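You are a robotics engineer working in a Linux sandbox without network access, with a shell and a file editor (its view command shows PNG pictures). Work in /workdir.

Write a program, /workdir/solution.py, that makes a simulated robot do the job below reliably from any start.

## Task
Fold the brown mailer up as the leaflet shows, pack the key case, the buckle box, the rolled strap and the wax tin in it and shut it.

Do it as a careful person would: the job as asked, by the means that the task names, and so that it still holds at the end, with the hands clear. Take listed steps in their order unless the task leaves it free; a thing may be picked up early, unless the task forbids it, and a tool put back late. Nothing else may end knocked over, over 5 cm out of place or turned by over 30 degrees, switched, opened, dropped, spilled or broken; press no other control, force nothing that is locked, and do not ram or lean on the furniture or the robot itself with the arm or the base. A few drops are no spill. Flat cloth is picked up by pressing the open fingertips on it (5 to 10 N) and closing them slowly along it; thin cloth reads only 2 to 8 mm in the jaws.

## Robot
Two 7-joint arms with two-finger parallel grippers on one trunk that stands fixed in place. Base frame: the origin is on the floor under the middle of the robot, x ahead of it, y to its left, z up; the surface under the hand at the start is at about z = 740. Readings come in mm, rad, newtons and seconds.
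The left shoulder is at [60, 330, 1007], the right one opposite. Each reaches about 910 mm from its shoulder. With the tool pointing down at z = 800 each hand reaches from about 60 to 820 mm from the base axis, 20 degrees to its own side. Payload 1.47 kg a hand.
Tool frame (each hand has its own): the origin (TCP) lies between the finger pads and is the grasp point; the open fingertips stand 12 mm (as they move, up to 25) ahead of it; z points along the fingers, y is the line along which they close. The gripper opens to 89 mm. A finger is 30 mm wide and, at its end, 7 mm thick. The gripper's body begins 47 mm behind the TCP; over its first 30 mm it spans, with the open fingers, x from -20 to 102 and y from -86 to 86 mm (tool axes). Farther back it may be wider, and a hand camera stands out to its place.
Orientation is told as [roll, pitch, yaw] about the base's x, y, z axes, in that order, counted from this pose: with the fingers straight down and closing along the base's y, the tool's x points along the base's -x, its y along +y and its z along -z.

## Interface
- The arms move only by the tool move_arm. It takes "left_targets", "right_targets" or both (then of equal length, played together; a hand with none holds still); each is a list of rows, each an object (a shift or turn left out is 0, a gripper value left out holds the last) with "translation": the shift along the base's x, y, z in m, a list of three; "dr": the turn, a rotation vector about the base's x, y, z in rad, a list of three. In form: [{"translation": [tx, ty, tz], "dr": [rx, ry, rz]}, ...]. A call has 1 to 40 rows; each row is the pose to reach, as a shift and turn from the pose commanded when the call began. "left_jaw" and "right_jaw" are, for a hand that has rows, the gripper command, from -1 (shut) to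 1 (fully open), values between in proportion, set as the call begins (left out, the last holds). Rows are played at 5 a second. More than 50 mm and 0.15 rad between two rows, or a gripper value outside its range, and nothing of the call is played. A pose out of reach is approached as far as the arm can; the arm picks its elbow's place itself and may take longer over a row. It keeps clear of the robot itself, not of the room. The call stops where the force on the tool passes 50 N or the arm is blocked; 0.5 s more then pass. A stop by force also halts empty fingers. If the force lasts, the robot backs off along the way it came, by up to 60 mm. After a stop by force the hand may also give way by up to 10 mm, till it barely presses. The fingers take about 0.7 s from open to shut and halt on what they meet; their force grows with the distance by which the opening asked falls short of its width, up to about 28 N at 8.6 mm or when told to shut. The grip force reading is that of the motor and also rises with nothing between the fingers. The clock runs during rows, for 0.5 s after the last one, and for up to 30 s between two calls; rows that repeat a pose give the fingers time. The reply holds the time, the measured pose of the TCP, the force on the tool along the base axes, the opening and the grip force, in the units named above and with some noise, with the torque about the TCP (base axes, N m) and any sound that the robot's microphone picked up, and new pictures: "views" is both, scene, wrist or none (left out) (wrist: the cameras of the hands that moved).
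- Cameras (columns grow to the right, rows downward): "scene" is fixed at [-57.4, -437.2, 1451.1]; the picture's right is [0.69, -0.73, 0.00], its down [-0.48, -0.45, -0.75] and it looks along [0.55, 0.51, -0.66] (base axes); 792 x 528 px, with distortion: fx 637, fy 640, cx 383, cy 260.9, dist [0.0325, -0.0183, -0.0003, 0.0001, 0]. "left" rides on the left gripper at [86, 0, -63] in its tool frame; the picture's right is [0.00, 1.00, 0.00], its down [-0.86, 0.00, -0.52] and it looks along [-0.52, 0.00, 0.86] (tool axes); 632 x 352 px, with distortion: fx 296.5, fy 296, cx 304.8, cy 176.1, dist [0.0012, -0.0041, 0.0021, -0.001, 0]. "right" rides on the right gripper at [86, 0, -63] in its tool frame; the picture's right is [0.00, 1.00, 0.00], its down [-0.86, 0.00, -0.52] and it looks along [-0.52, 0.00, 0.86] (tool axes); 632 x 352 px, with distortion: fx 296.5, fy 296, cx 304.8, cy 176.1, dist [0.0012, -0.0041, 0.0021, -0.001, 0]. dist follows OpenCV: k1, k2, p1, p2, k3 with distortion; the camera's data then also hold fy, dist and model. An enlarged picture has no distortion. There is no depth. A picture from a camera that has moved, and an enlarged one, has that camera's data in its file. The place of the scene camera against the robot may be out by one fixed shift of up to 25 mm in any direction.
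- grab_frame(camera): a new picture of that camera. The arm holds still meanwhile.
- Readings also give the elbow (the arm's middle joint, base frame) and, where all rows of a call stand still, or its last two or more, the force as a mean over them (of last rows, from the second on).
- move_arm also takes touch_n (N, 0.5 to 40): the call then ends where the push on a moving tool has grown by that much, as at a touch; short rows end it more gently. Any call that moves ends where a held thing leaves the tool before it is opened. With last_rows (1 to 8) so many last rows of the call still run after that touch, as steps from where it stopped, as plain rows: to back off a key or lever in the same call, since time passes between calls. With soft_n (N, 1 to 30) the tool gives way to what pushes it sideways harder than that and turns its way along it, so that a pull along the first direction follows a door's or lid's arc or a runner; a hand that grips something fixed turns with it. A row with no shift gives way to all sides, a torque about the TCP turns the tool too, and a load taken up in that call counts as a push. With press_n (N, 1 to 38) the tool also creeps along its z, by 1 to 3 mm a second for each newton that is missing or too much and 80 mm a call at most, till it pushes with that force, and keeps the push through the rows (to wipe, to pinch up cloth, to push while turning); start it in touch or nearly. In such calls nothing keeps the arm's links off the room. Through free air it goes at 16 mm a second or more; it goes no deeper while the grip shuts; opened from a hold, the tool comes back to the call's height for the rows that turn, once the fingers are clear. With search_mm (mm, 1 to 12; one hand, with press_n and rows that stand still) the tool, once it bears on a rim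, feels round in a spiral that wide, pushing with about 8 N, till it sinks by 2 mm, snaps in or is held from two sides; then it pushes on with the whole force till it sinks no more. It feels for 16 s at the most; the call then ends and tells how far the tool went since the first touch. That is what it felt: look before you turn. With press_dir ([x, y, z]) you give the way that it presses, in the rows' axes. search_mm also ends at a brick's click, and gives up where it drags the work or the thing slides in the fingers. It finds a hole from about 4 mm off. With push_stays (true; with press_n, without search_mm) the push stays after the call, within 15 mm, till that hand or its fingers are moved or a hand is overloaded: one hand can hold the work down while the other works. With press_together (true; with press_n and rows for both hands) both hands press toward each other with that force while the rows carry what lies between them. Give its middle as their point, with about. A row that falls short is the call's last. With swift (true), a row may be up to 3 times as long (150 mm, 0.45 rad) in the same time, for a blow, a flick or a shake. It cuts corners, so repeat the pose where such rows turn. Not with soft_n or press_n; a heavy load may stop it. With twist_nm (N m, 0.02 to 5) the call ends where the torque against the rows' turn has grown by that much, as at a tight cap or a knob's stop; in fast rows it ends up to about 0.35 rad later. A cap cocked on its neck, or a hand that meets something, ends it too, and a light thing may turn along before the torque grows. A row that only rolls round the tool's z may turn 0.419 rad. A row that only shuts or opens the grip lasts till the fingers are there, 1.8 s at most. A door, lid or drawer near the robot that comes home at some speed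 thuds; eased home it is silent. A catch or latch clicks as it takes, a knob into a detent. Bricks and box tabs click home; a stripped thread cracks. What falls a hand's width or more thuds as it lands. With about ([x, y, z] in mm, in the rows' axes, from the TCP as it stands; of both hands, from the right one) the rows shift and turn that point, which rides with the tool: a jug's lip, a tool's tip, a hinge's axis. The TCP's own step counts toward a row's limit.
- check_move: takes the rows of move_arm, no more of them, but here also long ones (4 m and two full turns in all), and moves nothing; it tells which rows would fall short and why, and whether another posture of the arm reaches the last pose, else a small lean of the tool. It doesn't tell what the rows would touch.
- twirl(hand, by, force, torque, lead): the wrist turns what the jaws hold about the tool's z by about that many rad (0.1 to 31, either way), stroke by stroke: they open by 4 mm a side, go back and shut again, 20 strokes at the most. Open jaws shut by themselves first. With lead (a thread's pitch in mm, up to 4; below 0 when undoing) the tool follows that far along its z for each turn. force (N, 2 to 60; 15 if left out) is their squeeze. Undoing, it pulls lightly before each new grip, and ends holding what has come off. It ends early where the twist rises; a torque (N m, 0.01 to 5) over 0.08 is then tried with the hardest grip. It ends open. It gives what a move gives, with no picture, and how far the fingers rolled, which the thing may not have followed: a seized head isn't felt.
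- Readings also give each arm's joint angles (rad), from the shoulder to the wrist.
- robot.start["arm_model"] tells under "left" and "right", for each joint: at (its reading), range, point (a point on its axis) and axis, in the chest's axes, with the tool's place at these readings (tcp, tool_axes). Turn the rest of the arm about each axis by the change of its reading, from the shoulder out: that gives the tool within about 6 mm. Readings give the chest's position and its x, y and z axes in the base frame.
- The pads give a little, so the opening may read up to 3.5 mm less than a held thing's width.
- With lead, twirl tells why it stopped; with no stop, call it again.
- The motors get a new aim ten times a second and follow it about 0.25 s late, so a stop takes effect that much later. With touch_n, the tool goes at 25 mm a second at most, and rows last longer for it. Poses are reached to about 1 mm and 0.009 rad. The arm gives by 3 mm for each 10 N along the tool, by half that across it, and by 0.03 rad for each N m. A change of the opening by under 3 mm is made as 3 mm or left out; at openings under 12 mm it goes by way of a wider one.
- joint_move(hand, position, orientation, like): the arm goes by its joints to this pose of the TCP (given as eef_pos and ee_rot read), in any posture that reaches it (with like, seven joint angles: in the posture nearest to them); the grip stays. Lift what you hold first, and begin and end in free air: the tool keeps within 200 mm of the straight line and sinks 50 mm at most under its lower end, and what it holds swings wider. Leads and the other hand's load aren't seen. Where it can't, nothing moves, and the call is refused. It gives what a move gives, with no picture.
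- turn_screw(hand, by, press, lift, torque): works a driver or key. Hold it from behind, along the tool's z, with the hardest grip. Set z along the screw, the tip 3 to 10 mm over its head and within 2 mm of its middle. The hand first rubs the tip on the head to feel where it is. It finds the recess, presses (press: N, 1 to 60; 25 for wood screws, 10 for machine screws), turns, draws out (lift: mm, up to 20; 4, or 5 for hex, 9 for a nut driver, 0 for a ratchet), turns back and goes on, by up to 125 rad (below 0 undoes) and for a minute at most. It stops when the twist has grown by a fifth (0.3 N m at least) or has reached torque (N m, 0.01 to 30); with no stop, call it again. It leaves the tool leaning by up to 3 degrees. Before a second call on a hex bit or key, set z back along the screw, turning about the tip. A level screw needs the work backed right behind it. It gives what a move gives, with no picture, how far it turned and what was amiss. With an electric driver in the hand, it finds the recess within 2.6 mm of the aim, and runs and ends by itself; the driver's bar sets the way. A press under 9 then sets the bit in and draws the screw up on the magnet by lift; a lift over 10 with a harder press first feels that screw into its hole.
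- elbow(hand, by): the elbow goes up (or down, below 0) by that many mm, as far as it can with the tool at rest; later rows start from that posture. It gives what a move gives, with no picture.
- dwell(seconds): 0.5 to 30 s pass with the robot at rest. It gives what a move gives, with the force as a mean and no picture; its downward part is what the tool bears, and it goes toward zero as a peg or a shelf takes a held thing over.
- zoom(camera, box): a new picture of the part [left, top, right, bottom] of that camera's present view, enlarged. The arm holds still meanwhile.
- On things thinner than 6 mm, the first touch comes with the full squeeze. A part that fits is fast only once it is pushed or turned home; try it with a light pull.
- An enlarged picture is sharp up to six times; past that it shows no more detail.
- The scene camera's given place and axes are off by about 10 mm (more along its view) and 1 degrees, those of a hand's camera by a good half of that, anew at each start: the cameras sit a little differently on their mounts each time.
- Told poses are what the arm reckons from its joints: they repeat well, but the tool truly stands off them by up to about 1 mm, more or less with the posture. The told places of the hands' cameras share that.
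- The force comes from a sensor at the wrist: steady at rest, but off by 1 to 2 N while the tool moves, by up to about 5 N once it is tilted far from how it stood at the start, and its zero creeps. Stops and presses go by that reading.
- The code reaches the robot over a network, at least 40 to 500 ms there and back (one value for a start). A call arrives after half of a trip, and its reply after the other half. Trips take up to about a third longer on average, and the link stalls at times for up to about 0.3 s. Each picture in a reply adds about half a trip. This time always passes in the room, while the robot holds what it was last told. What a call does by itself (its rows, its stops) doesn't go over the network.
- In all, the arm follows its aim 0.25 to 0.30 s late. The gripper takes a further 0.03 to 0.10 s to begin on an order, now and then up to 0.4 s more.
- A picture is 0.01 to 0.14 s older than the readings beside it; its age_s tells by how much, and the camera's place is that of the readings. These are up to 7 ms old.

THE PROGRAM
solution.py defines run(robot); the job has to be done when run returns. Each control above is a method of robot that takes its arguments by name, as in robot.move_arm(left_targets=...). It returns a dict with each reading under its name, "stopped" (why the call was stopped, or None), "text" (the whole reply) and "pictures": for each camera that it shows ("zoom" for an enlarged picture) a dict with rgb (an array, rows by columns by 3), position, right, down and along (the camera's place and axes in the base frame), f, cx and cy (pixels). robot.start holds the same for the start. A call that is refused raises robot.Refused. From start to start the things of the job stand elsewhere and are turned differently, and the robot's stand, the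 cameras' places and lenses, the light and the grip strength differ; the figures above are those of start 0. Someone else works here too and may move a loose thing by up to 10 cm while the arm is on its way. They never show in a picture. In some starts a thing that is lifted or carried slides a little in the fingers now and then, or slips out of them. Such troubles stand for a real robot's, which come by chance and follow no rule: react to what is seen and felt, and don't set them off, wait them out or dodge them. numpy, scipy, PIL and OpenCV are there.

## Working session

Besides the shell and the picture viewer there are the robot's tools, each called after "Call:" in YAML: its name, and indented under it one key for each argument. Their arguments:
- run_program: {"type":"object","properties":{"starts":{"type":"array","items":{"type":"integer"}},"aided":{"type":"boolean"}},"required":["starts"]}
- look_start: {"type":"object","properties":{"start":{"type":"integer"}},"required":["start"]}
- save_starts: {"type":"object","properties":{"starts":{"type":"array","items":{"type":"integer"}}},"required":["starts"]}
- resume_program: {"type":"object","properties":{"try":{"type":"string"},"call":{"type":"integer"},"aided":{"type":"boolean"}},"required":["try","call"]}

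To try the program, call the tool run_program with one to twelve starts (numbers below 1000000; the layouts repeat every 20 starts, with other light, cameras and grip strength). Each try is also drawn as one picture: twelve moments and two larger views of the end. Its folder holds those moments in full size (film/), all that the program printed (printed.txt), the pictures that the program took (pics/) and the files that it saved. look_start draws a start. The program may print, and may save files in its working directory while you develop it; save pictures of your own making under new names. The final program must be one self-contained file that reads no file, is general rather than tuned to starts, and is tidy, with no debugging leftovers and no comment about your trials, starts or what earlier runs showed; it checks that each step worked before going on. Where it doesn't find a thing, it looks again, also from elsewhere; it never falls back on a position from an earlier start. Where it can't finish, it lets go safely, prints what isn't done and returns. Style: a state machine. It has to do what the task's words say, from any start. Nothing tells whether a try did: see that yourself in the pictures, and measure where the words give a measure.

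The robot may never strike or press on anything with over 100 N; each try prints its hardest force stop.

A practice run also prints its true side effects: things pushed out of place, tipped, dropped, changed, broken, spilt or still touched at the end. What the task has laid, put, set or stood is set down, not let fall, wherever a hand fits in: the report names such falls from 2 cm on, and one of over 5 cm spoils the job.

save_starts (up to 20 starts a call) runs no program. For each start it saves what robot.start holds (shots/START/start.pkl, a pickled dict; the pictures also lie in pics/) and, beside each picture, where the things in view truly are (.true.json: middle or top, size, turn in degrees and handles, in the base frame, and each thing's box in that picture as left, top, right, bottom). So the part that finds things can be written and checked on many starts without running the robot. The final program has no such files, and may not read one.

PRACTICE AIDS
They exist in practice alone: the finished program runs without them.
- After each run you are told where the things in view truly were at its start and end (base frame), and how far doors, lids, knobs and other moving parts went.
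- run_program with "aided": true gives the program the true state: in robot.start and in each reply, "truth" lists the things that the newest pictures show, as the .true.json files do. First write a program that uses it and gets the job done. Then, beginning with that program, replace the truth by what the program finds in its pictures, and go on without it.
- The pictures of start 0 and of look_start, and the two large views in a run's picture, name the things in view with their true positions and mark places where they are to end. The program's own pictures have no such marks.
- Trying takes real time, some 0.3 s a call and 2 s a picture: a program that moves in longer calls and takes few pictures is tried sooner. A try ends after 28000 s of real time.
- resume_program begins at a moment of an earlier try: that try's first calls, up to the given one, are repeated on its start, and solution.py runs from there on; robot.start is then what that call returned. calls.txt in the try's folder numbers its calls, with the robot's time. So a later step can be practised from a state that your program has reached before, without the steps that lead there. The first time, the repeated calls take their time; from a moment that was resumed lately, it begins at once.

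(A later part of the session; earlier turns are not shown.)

Call:
resume_program:
  try: "049_start11"
  call: 273
  aided: true

```text
start 11: the program ran to its end; ended at 759 s after 22 calls; force stops 0; side effects: none; picture: runs/052_start11/film.png
truly, at the start (base frame, mm): brown mailer middle [425.0, 232.0, 741.0], turned -107.0 degrees; key case middle [456.0, -230.0, 758.0], turned 82.0 degrees; brown mailer inside top [428.0, 231.0, 743.0], turned -107.0 degrees; buckle box middle [547.0, -245.0, 759.0], turned 82.0 degrees; rolled strap middle [560.0, -149.0, 759.0], turned 82.0 degrees; wax tin middle [470.0, -130.0, 758.0], turned 82.0 degrees; spares board middle [513.0, -195.0, 744.0], turned 82.0 degrees; brown mailer back wall middle [516.0, 203.0, 741.0], turned to -0.0 degrees (shut 90.0, open 0.0); brown mailer right outer wall middle [384.0, 103.0, 741.0], turned to 0.0 degrees (shut 90.0, open 0.0); brown mailer front wall middle [334.0, 261.0, 741.0], turned to 0.0 degrees (shut 90.0, open 0.0); brown mailer right back ear middle [476.0, 81.0, 741.0], turned to 0.0 degrees (shut 90.0, open 0.0); brown mailer right front ear middle [296.0, 138.0, 741.0], turned to -0.0 degrees (shut 90.0, open 0.0); brown mailer right wall top middle [374.0, 70.0, 741.0], turned to 0.0 degrees (shut 90.0, open 0.0); brown mailer left outer wall middle [465.0, 361.0, 741.0], turned to 0.0 degrees (shut 90.0, open 0.0); brown mailer right inner wall middle [363.0, 37.0, 741.0], turned to 0.0 degrees (shut 90.0, open 0.0); brown mailer left back ear middle [553.0, 326.0, 741.0], turned to 0.0 degrees (shut 90.0, open 0.0)
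truly, at the end (base frame, mm): brown mailer middle [480.0, 143.0, 741.0], turned -64.0 degrees; brown mailer tuck flap middle [407.0, 107.0, 847.0], turned to 25.8 degrees (shut 90.0, open 0.0); brown mailer lid middle [484.0, 145.0, 827.0], turned to 67.8 degrees (shut 90.0, open 0.0); brown mailer left wall top middle [436.0, 233.0, 805.0], turned to 87.0 degrees (shut 90.0, open 0.0); brown mailer left lid wing middle [435.0, 224.0, 805.0], turned to 88.5 degrees (shut 90.0, open 0.0); brown mailer left back ear middle [468.0, 248.0, 771.0], turned to 89.6 degrees (shut 90.0, open 0.0); brown mailer front wall middle [423.0, 115.0, 773.0], turned to 90.7 degrees (shut 90.0, open 0.0); brown mailer left inner wall middle [438.0, 230.0, 774.0], turned to 92.3 degrees (shut 90.0, open 0.0); brown mailer left outer wall middle [435.0, 236.0, 773.0], turned to 89.6 degrees (shut 90.0, open 0.0); brown mailer back wall middle [537.0, 171.0, 773.0], turned to 91.2 degrees (shut 90.0, open 0.0); brown mailer right wall top middle [524.0, 53.0, 805.0], turned to 88.5 degrees (shut 90.0, open 0.0); brown mailer right outer wall middle [526.0, 50.0, 773.0], turned to 89.6 degrees (shut 90.0, open 0.0); spares board middle [513.0, -195.0, 744.0], turned 82.0 degrees
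truly, parts that move: brown mailer back wall turns from 90 (shut) to 0 (open) degrees: -0 at the start, -0 to 91.2 on the way, 91.2 at the end; brown mailer right outer wall turns from 90 (shut) to 0 (open) degrees: 0 at the start, 0 to 89.6 on the way, 89.6 at the end; brown mailer front wall turns from 90 (shut) to 0 (open) degrees: 0 at the start, 0 to 91.3 on the way, 90.7 at the end; brown mailer right back ear turns from 90 (shut) to 0 (open) degrees: 0 at the start, 0 to 0 on the way, 0 at the end; brown mailer right front ear turns from 90 (shut) to 0 (open) degrees: -0 at the start, -0 to -0 on the way, -0 at the end; brown mailer right wall top turns from 90 (shut) to 0 (open) degrees: 0 at the start, 0 to 88.5 on the way, 88.5 at the end; brown mailer left outer wall turns from 90 (shut) to 0 (open) degrees: 0 at the start, 0 to 89.6 on the way, 89.6 at the end; brown mailer right inner wall turns from 90 (shut) to 0 (open) degrees: 0 at the start, 0 to 90.8 on the way, 90.8 at the end
0 t685  L[-1 -0 -1]w0 R[-0 -0 -0]w14 (485,147,-0) 24/0 lid=67 LW=88 LT=87 back=91 RT=88 LO=90 RW=88 front=90 RO=90 RI=91
1 t689 tuck L[-1 -1 -1]w0 R[-0 -0 -0]w14 (484,146,-0) 24/0 
3 t699 tuck L[-2 -0 -1]w0 R[0 -0 1]w0 (484,146,2) 24/1 lid=86 tuck=3
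   want [87.   3.  48.   1.5] r 45 N,f [1.1 0.2]
4 t702 tuck L[-1 -0 -1]w0 R[-3 0 5]w0 (486,147,6) 24/6 lid=88 tuck=28
   want [87. 36. 48.  7.] r 54 N,f [ 6.3 -0.6]
5 t705 tuck L[2 0 -0]w0 R[-5 -0 6]w0 (486,148,6) 25/5 tuck=42
   want [86.3 50.  47.   8. ] r 53 N,f [ 7.9 -0.7]
6 t707 tuck L[6 0 -1]w0 R[-9 -1 2]w0 (488,148,6) 25/6 tuck=53
   want [84.5 65.  44.   9. ] r 52 N,f [ 7.9 -4.6]
7 t709 tuck L[8 0 -1]w0 R[-10 -1 -0]w0 (490,148,6) 26/6 tuck=57
   want [82. 75. 41.  9.] r 47 N,f [ 7.5 -5.8]
8 t714 tuck L[-1 -1 -1]w0 R[-0 -0 -0]w0 (485,146,-0) 26/0 lid=74 tuck=28
   want [70.  38.  48.   0.5] r 45 N,f [-0.1 -0.3]
10 t721 tuck L[0 -1 -1]w0 R[-1 0 1]w0 (485,146,-0) 26/0 lid=81 tuck=34
   want [75. 55. 46.  4.] r 43 N,f [ 1.1 -0.8]
11 t723 tuck L[1 -0 0]w0 R[-1 0 1]w0 (484,145,-0) 26/0 lid=86
   want [75. 70. 43.  6.] r 29 N,f [ 1.5 -0.8]
12 t726 tuck L[0 -0 -1]w0 R[-2 -0 1]w0 (483,145,-0) 26/0 tuck=30
   want [70. 85. 41.  7.] r 13 N,f [ 1.4 -1.1]
13 t729 tuck L[-1 -0 -1]w0 R[-1 -0 0]w0 (482,144,-0) 26/0 lid=82 tuck=28
   want [62. 98. 39.  7.] r 1 N,f [ 0.2 -0.6]
14 t731 tuck L[-1 -1 -1]w0 R[-1 -0 -0]w0 (482,144,-0) 26/0 lid=78
   want [ 58. 108.  38.   7.] r -7 N,f [ 0.1 -0.6]
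15 t733 tuck L[-1 -1 -1]w0 R[1 -1 1]w0 (482,144,-0) 26/0 lid=84
   want [ 64. 106.  38.   7.] r -5 N,f [0.9 1. ]
16 t735 tuck L[-1 -1 -1]w0 R[-0 -1 7]w0 (482,144,-0) 26/0 lid=88 tuck=25
   want [ 70. 102.  38.   6.] r -3 N,f [6.8 2.6]
17 t738 tuck L[-1 -1 -1]w0 R[-0 -0 0]w0 (482,144,-0) 26/0 lid=83 LI=92
18 t740 tuck L[-1 -1 -1]w0 R[-0 -0 0]w0 (482,144,-0) 26/0 lid=67
19 t743 tuck L[-1 -1 -1]w0 R[0 -1 1]w0 (482,144,-0) 26/0 lid=84
20 t746 tuck L[-1 -1 -1]w0 R[1 -0 6]w0 (482,144,-0) 26/0 lid=88
21 t748 tuck L[-1 -1 -1]w0 R[-0 -0 -0]w0 (480,143,-0) 26/0 lid=68 LBE=90
```

```bash
cd /workdir; ls; ls dev src; wc -l src/* dev/c1.py dev/c2.py; cat src/a_geom.py
```

```text
dev
fake
pics
runs
shots
solution.py
src
start0
dev:
aim.py
aimnow.py
c1.py
c2.py
comp.py
dbg.py
fake.py
gv.py
jl.py
lib0.py
mk.sh
ortho.py
over.py
search.py
search2.py
t1.py
t10.py
t11.py
t12.py
t2.py
t3.py
t4.py
t5.py
t6.py
t7.py
t8.py
t9.py
tip.py
view.py

src:
a_geom.py
b_arms.py
  143 src/a_geom.py
  165 src/b_arms.py
  205 dev/c1.py
   98 dev/c2.py
  611 total
import re

import cv2
import numpy as np
from scipy.spatial.transform import Rotation

# ---------------------------------------------------------------- geometry
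# Lengths are in mm and angles in degrees unless a name says otherwise.

X, Y, Z = np.eye(3)
LEFT, RIGHT = 1, -1
HAND = {LEFT: "left", RIGHT: "right"}
TOOL_DOWN = np.diag([-1.0, 1.0, -1.0])


def vec(*values):
    return np.array(values, float)


def unit(v):
    return np.asarray(v, float) / np.linalg.norm(v)


def cos(degrees):
    return np.cos(np.radians(degrees))


def sin(degrees):
    return np.sin(np.radians(degrees))


def turn(axis, degrees):
    return Rotation.from_rotvec(unit(axis) * np.radians(degrees)).as_matrix()


def lean(towards, degrees):
    """The vertical, leaned over towards a level direction."""
    return Z * cos(degrees) + unit(towards) * sin(degrees)


def sweep(first, last, step):
    """Evenly spaced values after `first`, up to and including `last`."""
    return np.linspace(first, last, max(1, int(np.ceil(abs(last - first) / step))) + 1)[1:]


class Pose:
    """A rigid transform."""

    def __init__(self, p=(0, 0, 0), R=np.eye(3)):
        self.p, self.R = np.array(p, float), R

    def __matmul__(self, other):
        return Pose(self.p + self.R @ other.p, self.R @ other.R)

    def __call__(self, points):
        return np.asarray(points, float) @ self.R.T + self.p

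    def __add__(self, shift):
        return Pose(self.p + shift, self.R)

    def __sub__(self, shift):
        return Pose(self.p - shift, self.R)

    def inverse(self):
        return Pose(-self.R.T @ self.p, self.R.T)

    def towards(self, other, part):
        R = Rotation.from_rotvec(part * Rotation.from_matrix(other.R @ self.R.T).as_rotvec()).as_matrix()
        return Pose(self.p + part * (other.p - self.p), R @ self.R)

    @property
    def yaw(self):
        return np.degrees(np.arctan2(self.R[1, 0], self.R[0, 0]))


def level_pose(x, y, z, yaw):
    return Pose((x, y, z), turn(Z, yaw))


def tip_reach(opening):
    """How far the fingertips stand ahead of the TCP."""
    return np.interp(opening, [0, 20, 30, 45, 60, 70, 80, 89], [24.6, 25.4, 25.1, 23.7, 21.2, 18.9, 15.8, 12.2])


def fingers(point, back, camera, opening=0, finger=None):
    """The tool pose with the fingertips at `point`, the wrist towards `back` and the camera towards `camera`.

    `point` is midway between the tips or, where `finger` gives a direction, the inner edge of the tip on that side.
    """
    z = -unit(back)
    x = unit(camera - (camera @ z) * z)
    y = np.cross(z, x)
    across = 0 if finger is None else np.sign(finger @ y) * opening / 2
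    return Pose(point - y * across - z * tip_reach(opening), np.column_stack([x, y, z]))


# ---------------------------------------------------------------- the mailer
# Its frame lies on the table under the middle of its floor, X towards the lid and Y to the left.

CARD = 3.0


def both_sides(half):
    return half + [(x, -y) for x, y in reversed(half)]


def blank_panels():
    """name: (parent, outward direction, distance of the crease from the middle, outline in the flat blank)"""
    panels = {
        "floor": (None, None, 0, both_sides([(-64, 103), (64, 103)])),
        "front": ("floor", -X, 64, both_sides([(-64, 99.7), (-126, 99.7), (-126, 10.5), (-119, 7.8), (-115.5, 1)])),
        "back": ("floor", X, 64, both_sides([(64, 99.7), (127, 99.7)])),
        "lid": ("back", X, 127, both_sides([(127, 92), (252, 92)])),
        "tuck": ("lid", X, 252, both_sides([(252, 87), (286, 87), (294.5, 85.3), (301.5, 80.5), (306.3, 73.5),
                                            (308, 65)])),
    }
    ear = [(66.5, 100), (66.5, 156), (70, 159.5), (108.5, 159.5), (122, 134), (124, 100)]
    wing = [(128.5, 92), (131, 100), (135.5, 109), (143, 118), (153, 127), (166, 135.5), (182, 145.5),
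            (225, 145.5), (244, 92)]
    for side, name in HAND.items():
        def flap(parent, crease, outline, way=1):
            return parent, side * Y, crease, [(x * way, y * side) for x, y in outline]
        panels[name + " front ear"] = flap("front", 100, ear, -1)
        panels[name + " back ear"] = flap("back", 100, ear)
        panels[name + " wing"] = flap("lid", 92, wing)
        panels[name + " outer"] = flap("floor", 103, [(-65, 103), (-65, 166), (65, 166), (65, 103)])
        panels[name + " top"] = flap(name + " outer", 166, [(-61.5, 166), (-61.5, 173), (61.5, 173), (61.5, 166)])
        panels[name + " inner"] = flap(name + " top", 173, [(-61.5, 173), (-58.5, 233.3), (58.5, 233.3), (61.5, 173)])
    return panels


PANELS = blank_panels()


def folded(name, angles):
    """Where a panel's points go, from their place in the flat blank, with the creases at these angles."""
    parent, outward, crease, _ = PANELS[name]
    if parent is None:
        return Pose()
    R = turn(np.cross(outward, Z), angles.get(name, 0.0))
    pivot = outward * crease + Z * CARD / 2
    return folded(parent, angles) @ Pose(pivot - R @ pivot, R)
```

```bash
cd /workdir; cat src/b_arms.py; cat dev/dbg.py
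```

```text
# ---------------------------------------------------------------- the arms


class Trouble(Exception):
    """A step did not work."""


class ArmModel:
    """One arm's kinematics, used to ask for a posture with the elbow upright."""

    def __init__(self, start, side):
        model = start["arm_model"][HAND[side]]
        chest = Pose(start["chest position"], np.array(start["chest axes"], float).T)
        self.at, self.range = np.array(model["at"]), np.array(model["range"])
        self.points, self.axes = chest(model["point"]), np.array(model["axis"]) @ chest.R.T
        self.axes /= np.linalg.norm(self.axes, axis=1)[:, None]
        self.tool = chest @ Pose(model["tcp"], Rotation.from_matrix(np.array(model["tool_axes"]).T).as_matrix())

    def forward(self, joints):
        """The tool's pose and its Jacobian (lengths in units of 300 mm)."""
        moved, points, axes = Pose(), [], []
        turns = Rotation.from_rotvec(self.axes * (joints - self.at)[:, None]).as_matrix()
        for point, axis, R in zip(self.points, self.axes, turns):
            points.append(moved(point))
            axes.append(moved.R @ axis)
            moved = moved @ Pose(point - R @ point, R)
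        tool = moved @ self.tool
        return tool, np.hstack([np.cross(axes, tool.p - np.array(points)) / 300, axes]).T

    @staticmethod
    def strain(joints):
        """How far each joint is from where it leaves the arm most freedom."""
        return joints * vec(0, 0, 0.7, 0, 0.3, 0, 0) + 2 * np.eye(7)[6] * (joints[6] - np.clip(joints[6], -2.2, 2.2))

    def solve(self, goal, joints, relax=0):
        """The joints that reach `goal`, after `relax` steps of easing the posture, and by how much they miss it."""
        for count in range(relax + 8):
            tool, J = self.forward(joints)
            error = np.append((goal.p - tool.p) / 300, Rotation.from_matrix(goal.R @ tool.R.T).as_rotvec())
            inverse = J.T @ np.linalg.inv(J @ J.T + 1e-4 * np.eye(6))
            change = inverse @ error - (count < relax) * 0.6 * (np.eye(7) - inverse @ J) @ self.strain(joints)
            joints = np.clip(joints + change * min(1, 0.4 / (np.abs(change).max() + 1e-9)),
                             self.range[:, 0] + 0.05, self.range[:, 1] - 0.05)
        return joints, 300 * np.linalg.norm(error)

    def posture(self, pose, then):
        """Joints for `pose` from which a straight move to `then` ends in an easy posture."""
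        found = [self.solve(then, vec(0.6, 0.1, 0, 1.6, 0, 1.3, roll), 50) for roll in (-2.5, 0, 2.5)]
        joints = min(found, key=lambda f: f[1] + np.abs(self.strain(f[0])).sum())[0]
        for part in sweep(0, 1, 0.125):
            joints = self.solve(then.towards(pose, part), joints)[0]
        return joints


class Arms:
    """Moves the hands through poses given in the base frame."""

    ROWS = 40
    MOST_LAG = 24  # an arm that yields much more than this counts as blocked
    JOINT_GIVE = vec(0.9, 0.85, 1.45, 1.3, 0.5, 1.5, 4) / 1000  # rad per N m

    def __init__(self, robot):
        self.robot = robot
        self.last = robot.start
        self.aim = {side: self.pose(side) for side in HAND}
        self.model = {side: ArmModel(robot.start, side) for side in HAND}

    def read(self, side, name):
        return self.last[f"{HAND[side]}_{name}"]

    def pose(self, side):
        return Pose(self.read(side, "eef_pos"), Rotation.from_euler("xyz", self.read(side, "ee_rot")).as_matrix()
                    @ TOOL_DOWN)

    def force(self, side):
        return np.array(self.last.get(f"{HAND[side]}_mean force", self.read(side, "force")), float)

    def opening(self, side):
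        return self.read(side, "gripper_width")

    def settle(self, side):
        """Takes the measured pose for the commanded one; right where the hand bears no load."""
        self.aim[side] = self.pose(side)

    def bearing(self, side, pose, force):
        """The pose to command so that the yielding arm stands at `pose` with its fingertips exerting `force`."""
        along = pose.R[:, 2]
        J = self.model[side].forward(np.array(self.read(side, "joint angles")))[1] * vec(*[0.3] * 3, 1, 1, 1)[:, None]
        give = J @ (self.JOINT_GIVE * (J.T @ np.append(force, np.cross(0.024 * along, force))))
        shift = 1000 * give[:3] + 0.14 * force + 0.16 * along * (along @ force)
        return Pose(pose.p + shift, Rotation.from_rotvec(give[3:]).as_matrix() @ pose.R)

    def press(self, side, pose, force):
        """Sets the fingertips down at `pose` from just above it and makes them exert `force`."""
        self.move({side: [pose + Z * 12, pose + Z * 3]}, hold=1)
        force = force * min(1, self.MOST_LAG / (np.linalg.norm(self.bearing(side, pose, force).p - pose.p) + 1e-9))
        free = self.force(side)
        self.move({side: self.bearing(side, pose, 0.8 * force)}, step=5, hold=1)
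        self.move({side: self.bearing(side, self.aim[side], force + self.force(side) - free)}, step=5, hold=1)

    def dwell(self, seconds):
        self.last = self.robot.dwell(seconds=seconds)

    def swing_to(self, side, pose, then):
        """Goes to a pose in free air by the joints, in a posture fit for working at `then`."""
        self.last = self.robot.joint_move(
            hand=HAND[side], position=pose.p.tolist(), like=self.model[side].posture(pose, then).tolist(),
            orientation=Rotation.from_matrix(pose.R @ TOOL_DOWN).as_euler("xyz").tolist())
        self.settle(side)

    def move(self, ways, jaws=None, step=40.0, hold=0, carrying=False, **options):
        """Plays `ways` (side: a pose, or a list of poses) with rows of at most `step` mm and `hold` rows at rest."""
        ways = {side: way if isinstance(way, list) else [way] for side, way in ways.items()}
        rows = {side: [] for side in ways}
        at = {side: self.aim[side] for side in ways}
        legs = max(map(len, ways.values()))
        for leg in range(legs):
            goal = {side: way[min(leg, len(way) - 1)] for side, way in ways.items()}
            need = [max(np.linalg.norm(goal[side].p - at[side].p) / step,
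                        Rotation.from_matrix(goal[side].R @ at[side].R.T).magnitude() / 0.14) for side in ways]
            count = max(1, int(np.ceil(max(need) - 1e-6)))
            pause = count > 1 and step > 20 and leg + 1 < legs  # lets the lagging arm reach a corner
            for side in ways:
                rows[side] += [at[side].towards(goal[side], (row + 1) / count) for row in range(count)]
                rows[side] += [goal[side]] * pause
            at = goal
        for side in ways:
            rows[side] += [at[side]] * hold
        first, count = 0, len(rows[side])
        while first < count:
            aims = dict(self.aim)
            self.play({side: way[first:first + self.ROWS] for side, way in rows.items()}, jaws or {}, options)
            stopped = self.last["stopped"]
            if stopped and "held thing left" in stopped and not carrying:
                # Card that brushed both fingers was taken for a load: take up the rows and the pushes again.
                first += int(re.search(r"row (\d+)", stopped).group(1)) - 1
                for side in HAND:
                    way = rows.get(side, [aims[side]] * count)
                    rows[side] = [self.aim[side].towards(way[first], part / 4) for part in (1, 2, 3)] + way[first:]
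                first, count = 0, len(rows[side])
            elif stopped:
                break
            else:
                first += self.ROWS

    def play(self, rows, jaws, options):
        call = dict(options)
        for side, way in rows.items():
            start = self.aim[side]
            call[HAND[side] + "_targets"] = [
                {"translation": ((pose.p - start.p) / 1000).tolist(),
                 "dr": Rotation.from_matrix(pose.R @ start.R.T).as_rotvec().tolist()} for pose in way]
            if side in jaws:
                call[HAND[side] + "_jaw"] = float(np.clip(jaws[side] / 44.5 - 1, -1, 1))
        self.last = self.robot.move_arm(**call)
        for side, way in rows.items():
            self.aim[side] = way[-1]
            short = f"{HAND[side]} hand out of reach" in self.last["text"]
            if short and np.linalg.norm(self.pose(side).p - way[-1].p) > 2:
                self.settle(side)
        if self.last["stopped"]:
            for side in HAND:
                self.settle(side)


# ---- development aids
import pickle
from PIL import Image
np.set_printoptions(precision=1, suppress=True, linewidth=200)
TN={'front wall':'front','back wall':'back','lid':'lid'}
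def tname(n):
    n=n.replace('brown mailer ','')
    if n in TN: return TN[n]
    if 'tuck' in n: return 'tuck'
    return n.replace(' lid wing',' wing').replace(' outer wall',' outer').replace(' wall top',' top').replace(' inner wall',' inner')
class Spy:
    """wraps the robot, logs every call"""
    def __init__(s,robot):
        s.r=robot; s.start=robot.start; s.Refused=robot.Refused; s.log=[]; s.ang={}; s.box=None; s.things={}; s.n=0; s.tag=''; s.quiet=False; s.short=0; s.cmd={}; s.want={}; s.line=(0,)
        s.note(robot.start,'start')
    def note(s,r,what):
        for t in r.get('truth',[]):
            if t['name']=='brown mailer': s.box=t
            elif 'now' in t: s.ang[tname(t['name'])]=t['now']
            else: s.things[t['name']]=t
        if 'left_eef_pos' not in r: return
        e={k:v for k,v in r.items() if k not in('pictures','truth','arm_model')}; e.update(cmd={h:(c.p,c.R) for h,c in s.cmd.items() if c is not None},ang=dict(s.ang),box=s.box,things=dict(s.things),n=s.n,tag=s.tag,what=what)
        s.log.append(e); pickle.dump(s.log,open('log.pkl','wb'))
        M=turn(Z,s.box['yaw']+90) if s.box else np.eye(3)
        f=lambda h:' '.join('%.0f'%v for v in np.array(r.get(h+'_mean force',r[h+'_force']))@M)
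        prev=s.log[-2]['ang'] if len(s.log)>1 else {}
        ch=' '.join(f"{''.join(w[0] for w in k.split()).upper() if ' ' in k else k}={v:.0f}" for k,v in s.ang.items() if abs(v-prev.get(k,0))>1.5)
        bx=f"({s.box['centre'][0]:.0f},{s.box['centre'][1]:.0f},{s.box['centre'][2]-741.5:.0f}) {s.box['yaw']+90:.0f}/{s.box['tilt']}" if s.box else ''
        ex=[l for l in r['text'].split('\n') if any(k in l for k in('out of reach','sound','heard','click','thud'))]
        if any('out of reach' in e for e in ex): s.short+=1
        line=(ch,bx,[np.round(np.array(r[h+'_force'])/3).tolist() for h in('left','right')]); same=line[1:]==s.line[1:] and not ch; s.line=line
        if (not s.quiet and not same) or ex or r.get('stopped'):
            print(f"{s.n} t{r['t']:.0f} {s.tag} L[{f('left')}]w{r['left_gripper_width']:.0f} R[{f('right')}]w{r['right_gripper_width']:.0f} {bx} {ch}",*(['STOP',r['stopped'][:110]] if r.get('stopped') else []),*[e.replace('out of reach, approached as far as the arm can','SHORT')[:150] for e in ex])
    def expect(s,**k):
        s.want=dict(s.want,**{n.replace('_',' '):v for n,v in k.items()})
    def angle(s,name):
        return s.want.get(name,0) if (getattr(s.r,'fake',0) is True) else s.ang[name]
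    def frame(s,guess=None):
        if guess is not None and (getattr(s.r,'fake',0) is True):
            s.box=dict(s.box,centre=[*guess.p[:2],741.5],yaw=guess.yaw-90); s.r.r['truth']=[s.box]; return guess
        return level_pose(s.box['centre'][0],s.box['centre'][1],740,s.box['yaw']+90)
    def __getattr__(s,name):
        f=getattr(s.r,name)
        def g(**k):
            if s.short>=2: raise RuntimeError('short twice')
            if (getattr(s.r,'fake',0) is True): s.r.want=s.want; s.r.tag=s.tag
            r=f(**k); s.n+=1
            for h in('left','right'):
                if name=='move_arm' and h+'_targets' in k and s.cmd.get(h) is not None:
                    w=k[h+'_targets'][-1]; s.cmd[h]=None if 'press_n' in k or 'soft_n' in k else Pose(s.cmd[h].p+1000*np.array(w['translation']),Rotation.from_rotvec(w['dr']).as_matrix()@s.cmd[h].R)
                if h+'_eef_pos' in r and (r.get('stopped') or (np.linalg.norm(r[h+'_force'])<1.0 and (s.cmd.get(h) is None or name=='joint_move'))): s.cmd[h]=Pose(r[h+'_eef_pos'],Rotation.from_euler('xyz',r[h+'_ee_rot']).as_matrix()@TOOL_DOWN)
            if name in('zoom','grab_frame'):
                q=s.quiet; s.quiet=True; s.note(r,name); s.quiet=q
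                for c,p in r['pictures'].items():
                    pickle.dump(dict(p,box=s.box,ang=dict(s.ang),things=dict(s.things)),open(f'p{s.n:03d}_{c}.pkl','wb'))
            elif name!='check_move': s.note(r,name)
            return r
        return g
```

```bash
cd /workdir; cat dev/c1.py
```

```text
def lowest(P):
    r=tip_reach(0); return min(P([(a*u,b*v,r-w) for a in(1,-1) for b in(1,-1) for u,v,w in((15.5,7,0),(8.5,13,8))])[:,2])
def holder(x,y,towards,tilt,camera):
    """closed fingers standing on the card"""
    P=fingers(vec(x,y,0),lean(towards,tilt),camera)
    return P+Z*(CARD-lowest(P))
def ready(A,F,goals,jaws):
    '''up and out to each hand's own side, round by the joints, and in to above the goal'''
    def post(s,R): return Pose(F(vec(-30,s*270,170)),R)
    A.move({s:[Pose(np.append(A.aim[s].p[:2],max(A.aim[s].p[2],F.p[2]+130)),A.aim[s].R),post(s,A.aim[s].R)] for s in goals},jaws={s:jaws[s] for s in goals})
    for s,g in goals.items(): A.swing_to(s,post(s,(F@g).R),F@g)
    A.move({s:[F@Pose(np.append(g.p[:2],max(g.p[2],130)),g.R),F@g] for s,g in goals.items()})
def pry(robot,A,side,pose,inward,along,grip,resist,last,ease=1.0):
    """friction lift: pose(a), inward(a) = direction of the grip force, along(a) = way the edge goes"""
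    start=pose(0); off=-inward(0)*8; fake=getattr(robot.r,'fake',0) is True
    A.move({side:[start+off+Z*10,start+off+Z*2]},step=8,hold=3); free=A.force(side)
    extra=0
    def want(a): return grip*np.interp(a,[18,40],[1,ease])
    def push(a,down=0): return A.bearing(side,pose(a),(want(a)+extra)*inward(a)+resist*min(a/15,1)*along(a)-Z*down)
    def felt(a): return want(a) if fake else (free-A.force(side))@inward(a)
    A.move({side:[start+off*.7-Z*1.5,push(0,2.5),push(0,0.5)]},step=4,hold=3)
    for _ in range(4):
        miss=grip-felt(0); print('miss %.1f'%miss,free-A.force(side))
        if abs(miss)<0.1*grip: break
        extra+=np.clip(1.3*miss,-4,5)
        A.move({side:push(0,0.5)},step=4,hold=3)
    at=0
    for stop in (3,7,13,22,33,last):
        A.move({side:[push(a) for a in sweep(at,stop,1 if stop<10 else 2)]},hold=3); at=stop
        print(' a',at,'grip %.1f lift %.1f extra %.1f'%(felt(at),(free-A.force(side))@along(at),extra))
        if felt(at)<1.2: raise Trouble('no lift')
        extra+=np.clip(want(at)-felt(at),-2,3)
W=60
def back_pad(a,r=171.5,drop=0,back=6):
    yaw=np.degrees(np.arctan(0.355*max(cos(a),0))); n=turn(Z,yaw)@X
    p=vec(64+r*cos(a)+1.5*sin(a),116,1.5+r*sin(a)-1.5*cos(a))
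    up=turn(X,-np.interp(a,[20,70],[0,15]))@lean(n,back)
    return fingers(p-up*drop,up,turn(Z,yaw)@Y,W,n)
def back_wall(robot,A,F):
    robot.tag='BW'
    hold=holder(-35,0,vec(-1,-0.3,0),25,vec(0.3,1,0))
    ready(A,F,{LEFT:back_pad(0,180)+Z*10,RIGHT:hold+Z*14},{LEFT:W,RIGHT:0})
    A.press(RIGHT,F@hold,F.R@vec(2,0,-28))
    pry(robot,A,LEFT,lambda a:F@back_pad(a,171),lambda a:-F.R@vec(cos(a),0.3,sin(a)),lambda a:F.R@vec(-sin(a),0,cos(a)),8.5,1.5,52,0.8)
    robot.expect(back=43,lid=12)
    A.dwell(3)
    robot.expect(back=16,lid=2)
    A.move({LEFT:[F@back_pad(a,np.interp(a,[14,26,44],[180,171,168])) for a in sweep(52,14,4)]+[F@back_pad(10,176,22,15)]},hold=2)
    def over(a): return F@back_pad(a,170,np.interp(a,[20,100],[22,16]),np.interp(a,[40,90,150],[15,6,14]))
    robot.expect(back=100,lid=10)
    A.move({LEFT:[over(b) for b in sweep(10,106,3)]},hold=10)
    robot.expect(back=50,lid=2)
    A.move({LEFT:[over(b) for b in sweep(106,38,6)]})
    side=holder(-15,-198,-Y,15,X)
    A.move({RIGHT:[F@hold+Z*5,F@hold+Z*20,F@(hold+vec(-20,-198,20)),F@side+Z*20]},step=30)
    A.press(RIGHT,F@side,-Z*28)
    robot.expect(back=133,lid=8)
    A.move({LEFT:[over(b) for b in sweep(38,138,3.2)]},hold=1)
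    A.dwell(5)
    robot.expect(back=76,lid=2)
    A.move({LEFT:[over(b) for b in sweep(138,60,6)]},hold=1)
    A.move({LEFT:over(60)+F.R@vec(0,130,30),RIGHT:[F@side+Z*5,F@side+Z*60]})
def front_pad(a,r=62,drop=0,back=7):
    u=vec(-cos(a),0,sin(a)); p=vec(-64,62,1.5)+u*r-1.5*vec(sin(a),0,cos(a))
    up=turn(X,np.interp(a,[30,90],[0,10]))@lean(-X,back)
    return fingers(p-(up if a<90+back else u)*drop,up,-Y,W,-X)
def front_wall(robot,A,F):
    robot.tag='FW'
    line=holder(8,84,Y,33,Y); hold=holder(24,150,Y,25,Y)
    ready(A,F,{LEFT:line+Z*14,RIGHT:front_pad(0,70)+Z*10},{LEFT:0,RIGHT:W})
    A.press(LEFT,F@line,F.R@vec(-6,0,-30))
    pry(robot,A,RIGHT,lambda a:F@front_pad(a),lambda a:F.R@vec(cos(a),0,-sin(a)),lambda a:F.R@vec(sin(a),0,cos(a)),13,4,48,0.85)
    robot.expect(front=46)
    A.dwell(3)
    robot.expect(front=20)
    A.move({RIGHT:[F@front_pad(a,np.interp(a,[20,34,48],[70,61,59])) for a in sweep(48,20,4)]+[F@front_pad(16,68,13,20)]},hold=2)
    A.move({LEFT:[F@line+Z*5,F@line+Z*14,F@hold+Z*14]},step=25)
    A.press(LEFT,F@hold,F.R@vec(-2,0,-30))
    def over(a,load=1): return A.bearing(RIGHT,F@front_pad(a,62,np.interp(a,[20,100],[13,10]),20),load*F.R@vec(np.interp(a,[0,90,125,150],[0,4,2,0]),0,np.interp(a,[0,90,125,140,152],[4.5,0,-4,-8,-14])))
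    robot.expect(front=105)
    A.move({RIGHT:[over(b) for b in sweep(16,105,3)]},hold=5)
    robot.expect(front=52)
    def tip(a,load=1):
        R=front_pad(90,back=20).R; T=folded('front',{'front':a})
        P=fingers(T(vec(-64-53,62,0))-support(R,T.R[:,2]),-R[:,2],-Y)
        return A.bearing(RIGHT,F@P,load*np.interp(a,[45,90,135,152],[0,4,7,14])*F.R@unit(T.R[:,2]-Z*np.interp(a,[90,140],[0,0.6])))
    A.move({RIGHT:[over(b,0.3) for b in sweep(105,50,8)]+[over(50,0)+F.R@vec(-25,0,45)]})
    A.move({RIGHT:[tip(38)+Z*50,tip(38)+Z*45,tip(38)]},jaws={RIGHT:0},step=15)
    robot.expect(front=152,left_front_ear=-40,right_front_ear=-40)
    A.move({RIGHT:[tip(b) for b in [*sweep(38,128,4),*sweep(128,152,1.5)]]},hold=1)
    A.dwell(8)
    robot.expect(front=88,left_front_ear=-18,right_front_ear=-18)
    A.move({RIGHT:[tip(b,0.3) for b in sweep(152,70,5)]},hold=1)
    A.move({RIGHT:tip(70,0)+Z*70,LEFT:[F@hold+Z*15,F@(hold+vec(-20,90,60))]})
def shift(robot,A,F,G):
    robot.tag='shift'
    grip=fingers(vec(-64-28*cos(88),30,1.5+28*sin(88)),lean(-X,2),-Y)
    up=-grip.R[:,2]
    A.move({RIGHT:[F@(grip+up*70),F@(grip+up*45),F@grip]},jaws={RIGHT:40},step=20)
    A.move({RIGHT:F@grip},jaws={RIGHT:0},hold=3)
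    A.move({RIGHT:G@grip},step=10,hold=1)
    A.move({RIGHT:G@grip},jaws={RIGHT:30},hold=2)
    A.move({RIGHT:G@(grip+up*70)})

def drag(robot,A,F,G):
    robot.tag='drag'
    way=1 if F.yaw>G.yaw else -1
    def foot(s,gap,z): return fingers(vec(s*way*(65+15.5+gap),s*(159.5+7+gap),z),Z,X)
    for s in HAND: A.swing_to(s,F@foot(s,8,200),F.towards(G,.5)@foot(s,8,0))
    A.move({s:F@foot(s,8,15) for s in HAND},jaws={LEFT:0,RIGHT:0})
    A.move({s:[F@foot(s,8,-1.5),F@foot(s,0.5,-1.5)] for s in HAND},step=5,hold=1)
    A.move({s:[F.towards(G,f)@foot(s,0.5,-1.5) for f in sweep(0,1,0.1)] for s in HAND},step=15,hold=1)
    A.move({s:[G@foot(s,6,2),G@foot(s,6,60)] for s in HAND},step=20)
def floor_hold(s): return holder(-3,s*50,s*Y,20,s*Y)
def support(R,n,opening=0):
    """how far a closed pair of fingertips reaches along n beyond their middle"""
    return R[:,:2]@(vec(15.5,8)*np.tanh(3*n@R[:,:2]))
def ears(robot,A,F,s):
    robot.tag='ears'
    def tip(way,g,r=42,gap=0):
        wall='back' if way>0 else 'front'; name=f'{HAND[s]} {wall} ear'
        T=folded(name,{wall:76 if way>0 else 87,name:g})
        out=turn(Z,s*max(way,0)*np.interp(g,[-20,40,130],[-20,0,32]))@(s*Y)
        P=fingers(T(vec(way*(64+(12 if way>0 else 18)),s*(100+r),-gap)),lean(out,33),out)
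        P=P-support(P.R,T.R[:,2])*vec(1,1,0)
        return P+Z*max(0,7-lowest(P))
    for way,name,g0 in((-1,'front',-38),(1,'back',-22)):
        k=f'{HAND[s]}_{name}_ear'; start=tip(way,g0,47,4)
        if way==-1:
            ready(A,F,{s:start+s*Y*60,-s:floor_hold(-s)+Z*14},{LEFT:0,RIGHT:0})
            A.press(-s,F@floor_hold(-s),-Z*25)
        else:
            A.move({s:F@(start+s*Y*75+Z*10)},hold=1)
        A.move({s:F@start},step=20)
        robot.expect(**{k:140})
        A.move({s:[F@tip(way,g,np.interp(g,[0,40],[47,42])) for g in sweep(g0,143,5)]},hold=2)
        A.dwell(4)
        robot.expect(**{k:80})
        A.move({s:[F@tip(way,g) for g in sweep(143,55,10)]+[F@(tip(way,55)+s*Y*85)]},hold=1)

def side_hand(s,u,z,tilt,w,finger,pitch=17): return fingers(vec(-30,s*u,z),turn(X,-s*tilt)@lean(-X,pitch),X,w,finger)
def side_roll(s,f,w,tilt,outer=86,r=46):
    n=HAND[s]; out=s*Y; name=n+' inner'; half=(f+90-outer)/2
    T=folded(name,{n+' outer':outer,n+' top':half,name:half})
    R=side_hand(s,0,0,tilt,w,-out).R; normal=T.R[:,2]; away=R[:,1]*np.sign(R[:,1]@-out)
    reach=15.5*abs(R[:,0]@normal)+max(0,7*away@normal)
    p=T(vec(0,s*(173+r),-reach))
    return side_hand(s,s*p[1],p[2],tilt,w,-out)
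def side_pry(robot,A,F,s):
    robot.tag='pry'; n=HAND[s]; out=s*Y
    def ex(o,t=0,i=0): robot.expect(**{n+'_outer':o,n+'_top':t,n+'_inner':i})
    def rim(a): return F@fingers(vec(-60-15.5,s*(103+102*cos(a)),102*sin(a)),Z,X)
    near=holder(-3,s*55,-out,10,-out)
    ready(A,F,{s:F.inverse()@rim(0)+vec(-8,0,12),-s:near+Z*14},{LEFT:0,RIGHT:0})
    A.press(-s,F@near,F.R@vec(-3,0,-32))
    pry(robot,A,s,rim,lambda a:F.R@X,lambda a:F.R@vec(0,-s*sin(a),cos(a)),5.8,1.7,42,0.9)
    ex(40); A.dwell(3); ex(16)
    A.move({s:[A.bearing(s,rim(a),F.R@X*np.interp(a,[18,30],[0,5])) for a in sweep(42,18,4)]+[rim(18)-F.R@X*10]})
    A.move({s:[rim(18)+F.R@vec(-10,s*60,0),F@side_lift(s,11,150)],-s:[F@near+Z*30,F@floor_hold(-s)+Z*30]},step=25)
def side_lift(s,a,r=113): return side_hand(s,103+r*cos(a)+9*sin(a)+4,1.5+r*sin(a)-9*cos(a),35,0,-s*Y,np.interp(a,[20,70],[0,17]))
def side_up(robot,A,F,s):
    robot.tag='up'; n=HAND[s]; out=s*Y
    def ex(o,t=0,i=0): robot.expect(**{n+'_outer':o,n+'_top':t,n+'_inner':i})
    A.press(-s,F@floor_hold(-s),-Z*25)
    ex(84); robot.expect(**{n+'_front_ear':85,n+'_back_ear':85})
    A.move({s:[F@side_lift(s,11)]+[F@side_lift(s,a,np.interp(a,[40,75],[113,118])) for a in sweep(11,78,4)]+[F@side_roll(s,0,0,35)]},step=15,hold=1)
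    A.move({s:F@side_roll(s,0,60,35)},jaws={s:60},hold=1)
    ex(86,44,44)
    A.move({s:[F@side_roll(s,f,60,np.interp(f,[0,85],[35,30])) for f in sweep(0,85,5)]},hold=2)
def side_down(robot,A,F,s,first):
    robot.tag='down'; n=HAND[s]; out=s*Y
    def ex(o,t=0,i=0): robot.expect(**{n+'_outer':o,n+'_top':t,n+'_inner':i})
    if first:
        def pull(wall,a,gap=0):
            name=f'{HAND[-s]} {wall} ear'; way=1 if wall=='back' else -1
            return F@(fingers(folded(name,{wall:a,name:84})(vec(way*(64+53.5+gap),-s*142.5,1.5)),lean(-X,18),-out)+Z*(4 if way<0 else 2.5))
        A.move({-s:[F@floor_hold(-s)+Z*5,F@floor_hold(-s)+Z*85]},step=25)
        for wall,a0,most in(('front',84,3),('back',70,6)):
            A.move({-s:[pull(wall,a0,25),pull(wall,a0,3)]},step=25,hold=1)
            robot.expect(**{wall:88})
            A.move({-s:[A.bearing(-s,pull(wall,a),-Z*np.interp(a,[a0,a0+4],[0,most])) for a in sweep(a0,87.5,1.5)]},hold=3)
            if wall=='front': A.move({-s:[pull(wall,88,3),pull(wall,88,30)]},step=15)
    def show(): print('   ',[robot.ang.get(k) for k in('front','back',n+' outer',n+' top',n+' inner')],A.opening(s),A.read(s,'finger_force'))
    for f,w,tilt in ((108,53,20),(125,46,12),(140,40,6),(150,34,0)):
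        ex(84,(f+6)/2,(f+6)/2)
        A.move({s:F@side_roll(s,f,w,tilt,85,46)},jaws={s:w},step=4,hold=3)
    show(); ex(90,90,90); robot.expect(**{n+'_front_ear':90,n+'_back_ear':90})
    A.move({s:F@side_hand(s,93,25,0,0,None)},jaws={s:26},step=2,hold=3); show()
    for u,z in ((96,26),(98,28),(99.5,30),(99.5,32)):
        A.move({s:F@side_hand(s,u,z,0,0,None)},jaws={s:0},step=1,hold=6); show()
        if A.opening(s)<11: break
    A.move({s:F@side_hand(s,99.5,23,0,0,None)},step=2,hold=8); show()
    side_seat(robot,A,F,s)
def side_seat(robot,A,F,s):
    n=HAND[s]
    def show(): print('   ',[robot.ang.get(k) for k in('front','back',n+' outer',n+' top',n+' inner')],A.opening(s),A.read(s,'finger_force'))
    grip=F@side_hand(s,99.5,26,0,0,None)
    A.move({s:grip},jaws={s:30},hold=2); show()
    top=F@side_hand(s,98,68+4.5,0,0,None)
    A.move({s:top+Z*16},step=15,hold=1); show()
    A.move({s:top+Z*14},jaws={s:0},hold=1)
    A.press(s,top,-Z*22); show()
    A.dwell(2); show()
    A.move({s:[top+Z*5,top+Z*60]},step=20); show()
    A.move({-s:[A.pose(-s)+Z*8,A.pose(-s)+Z*90]},step=20); show()
```

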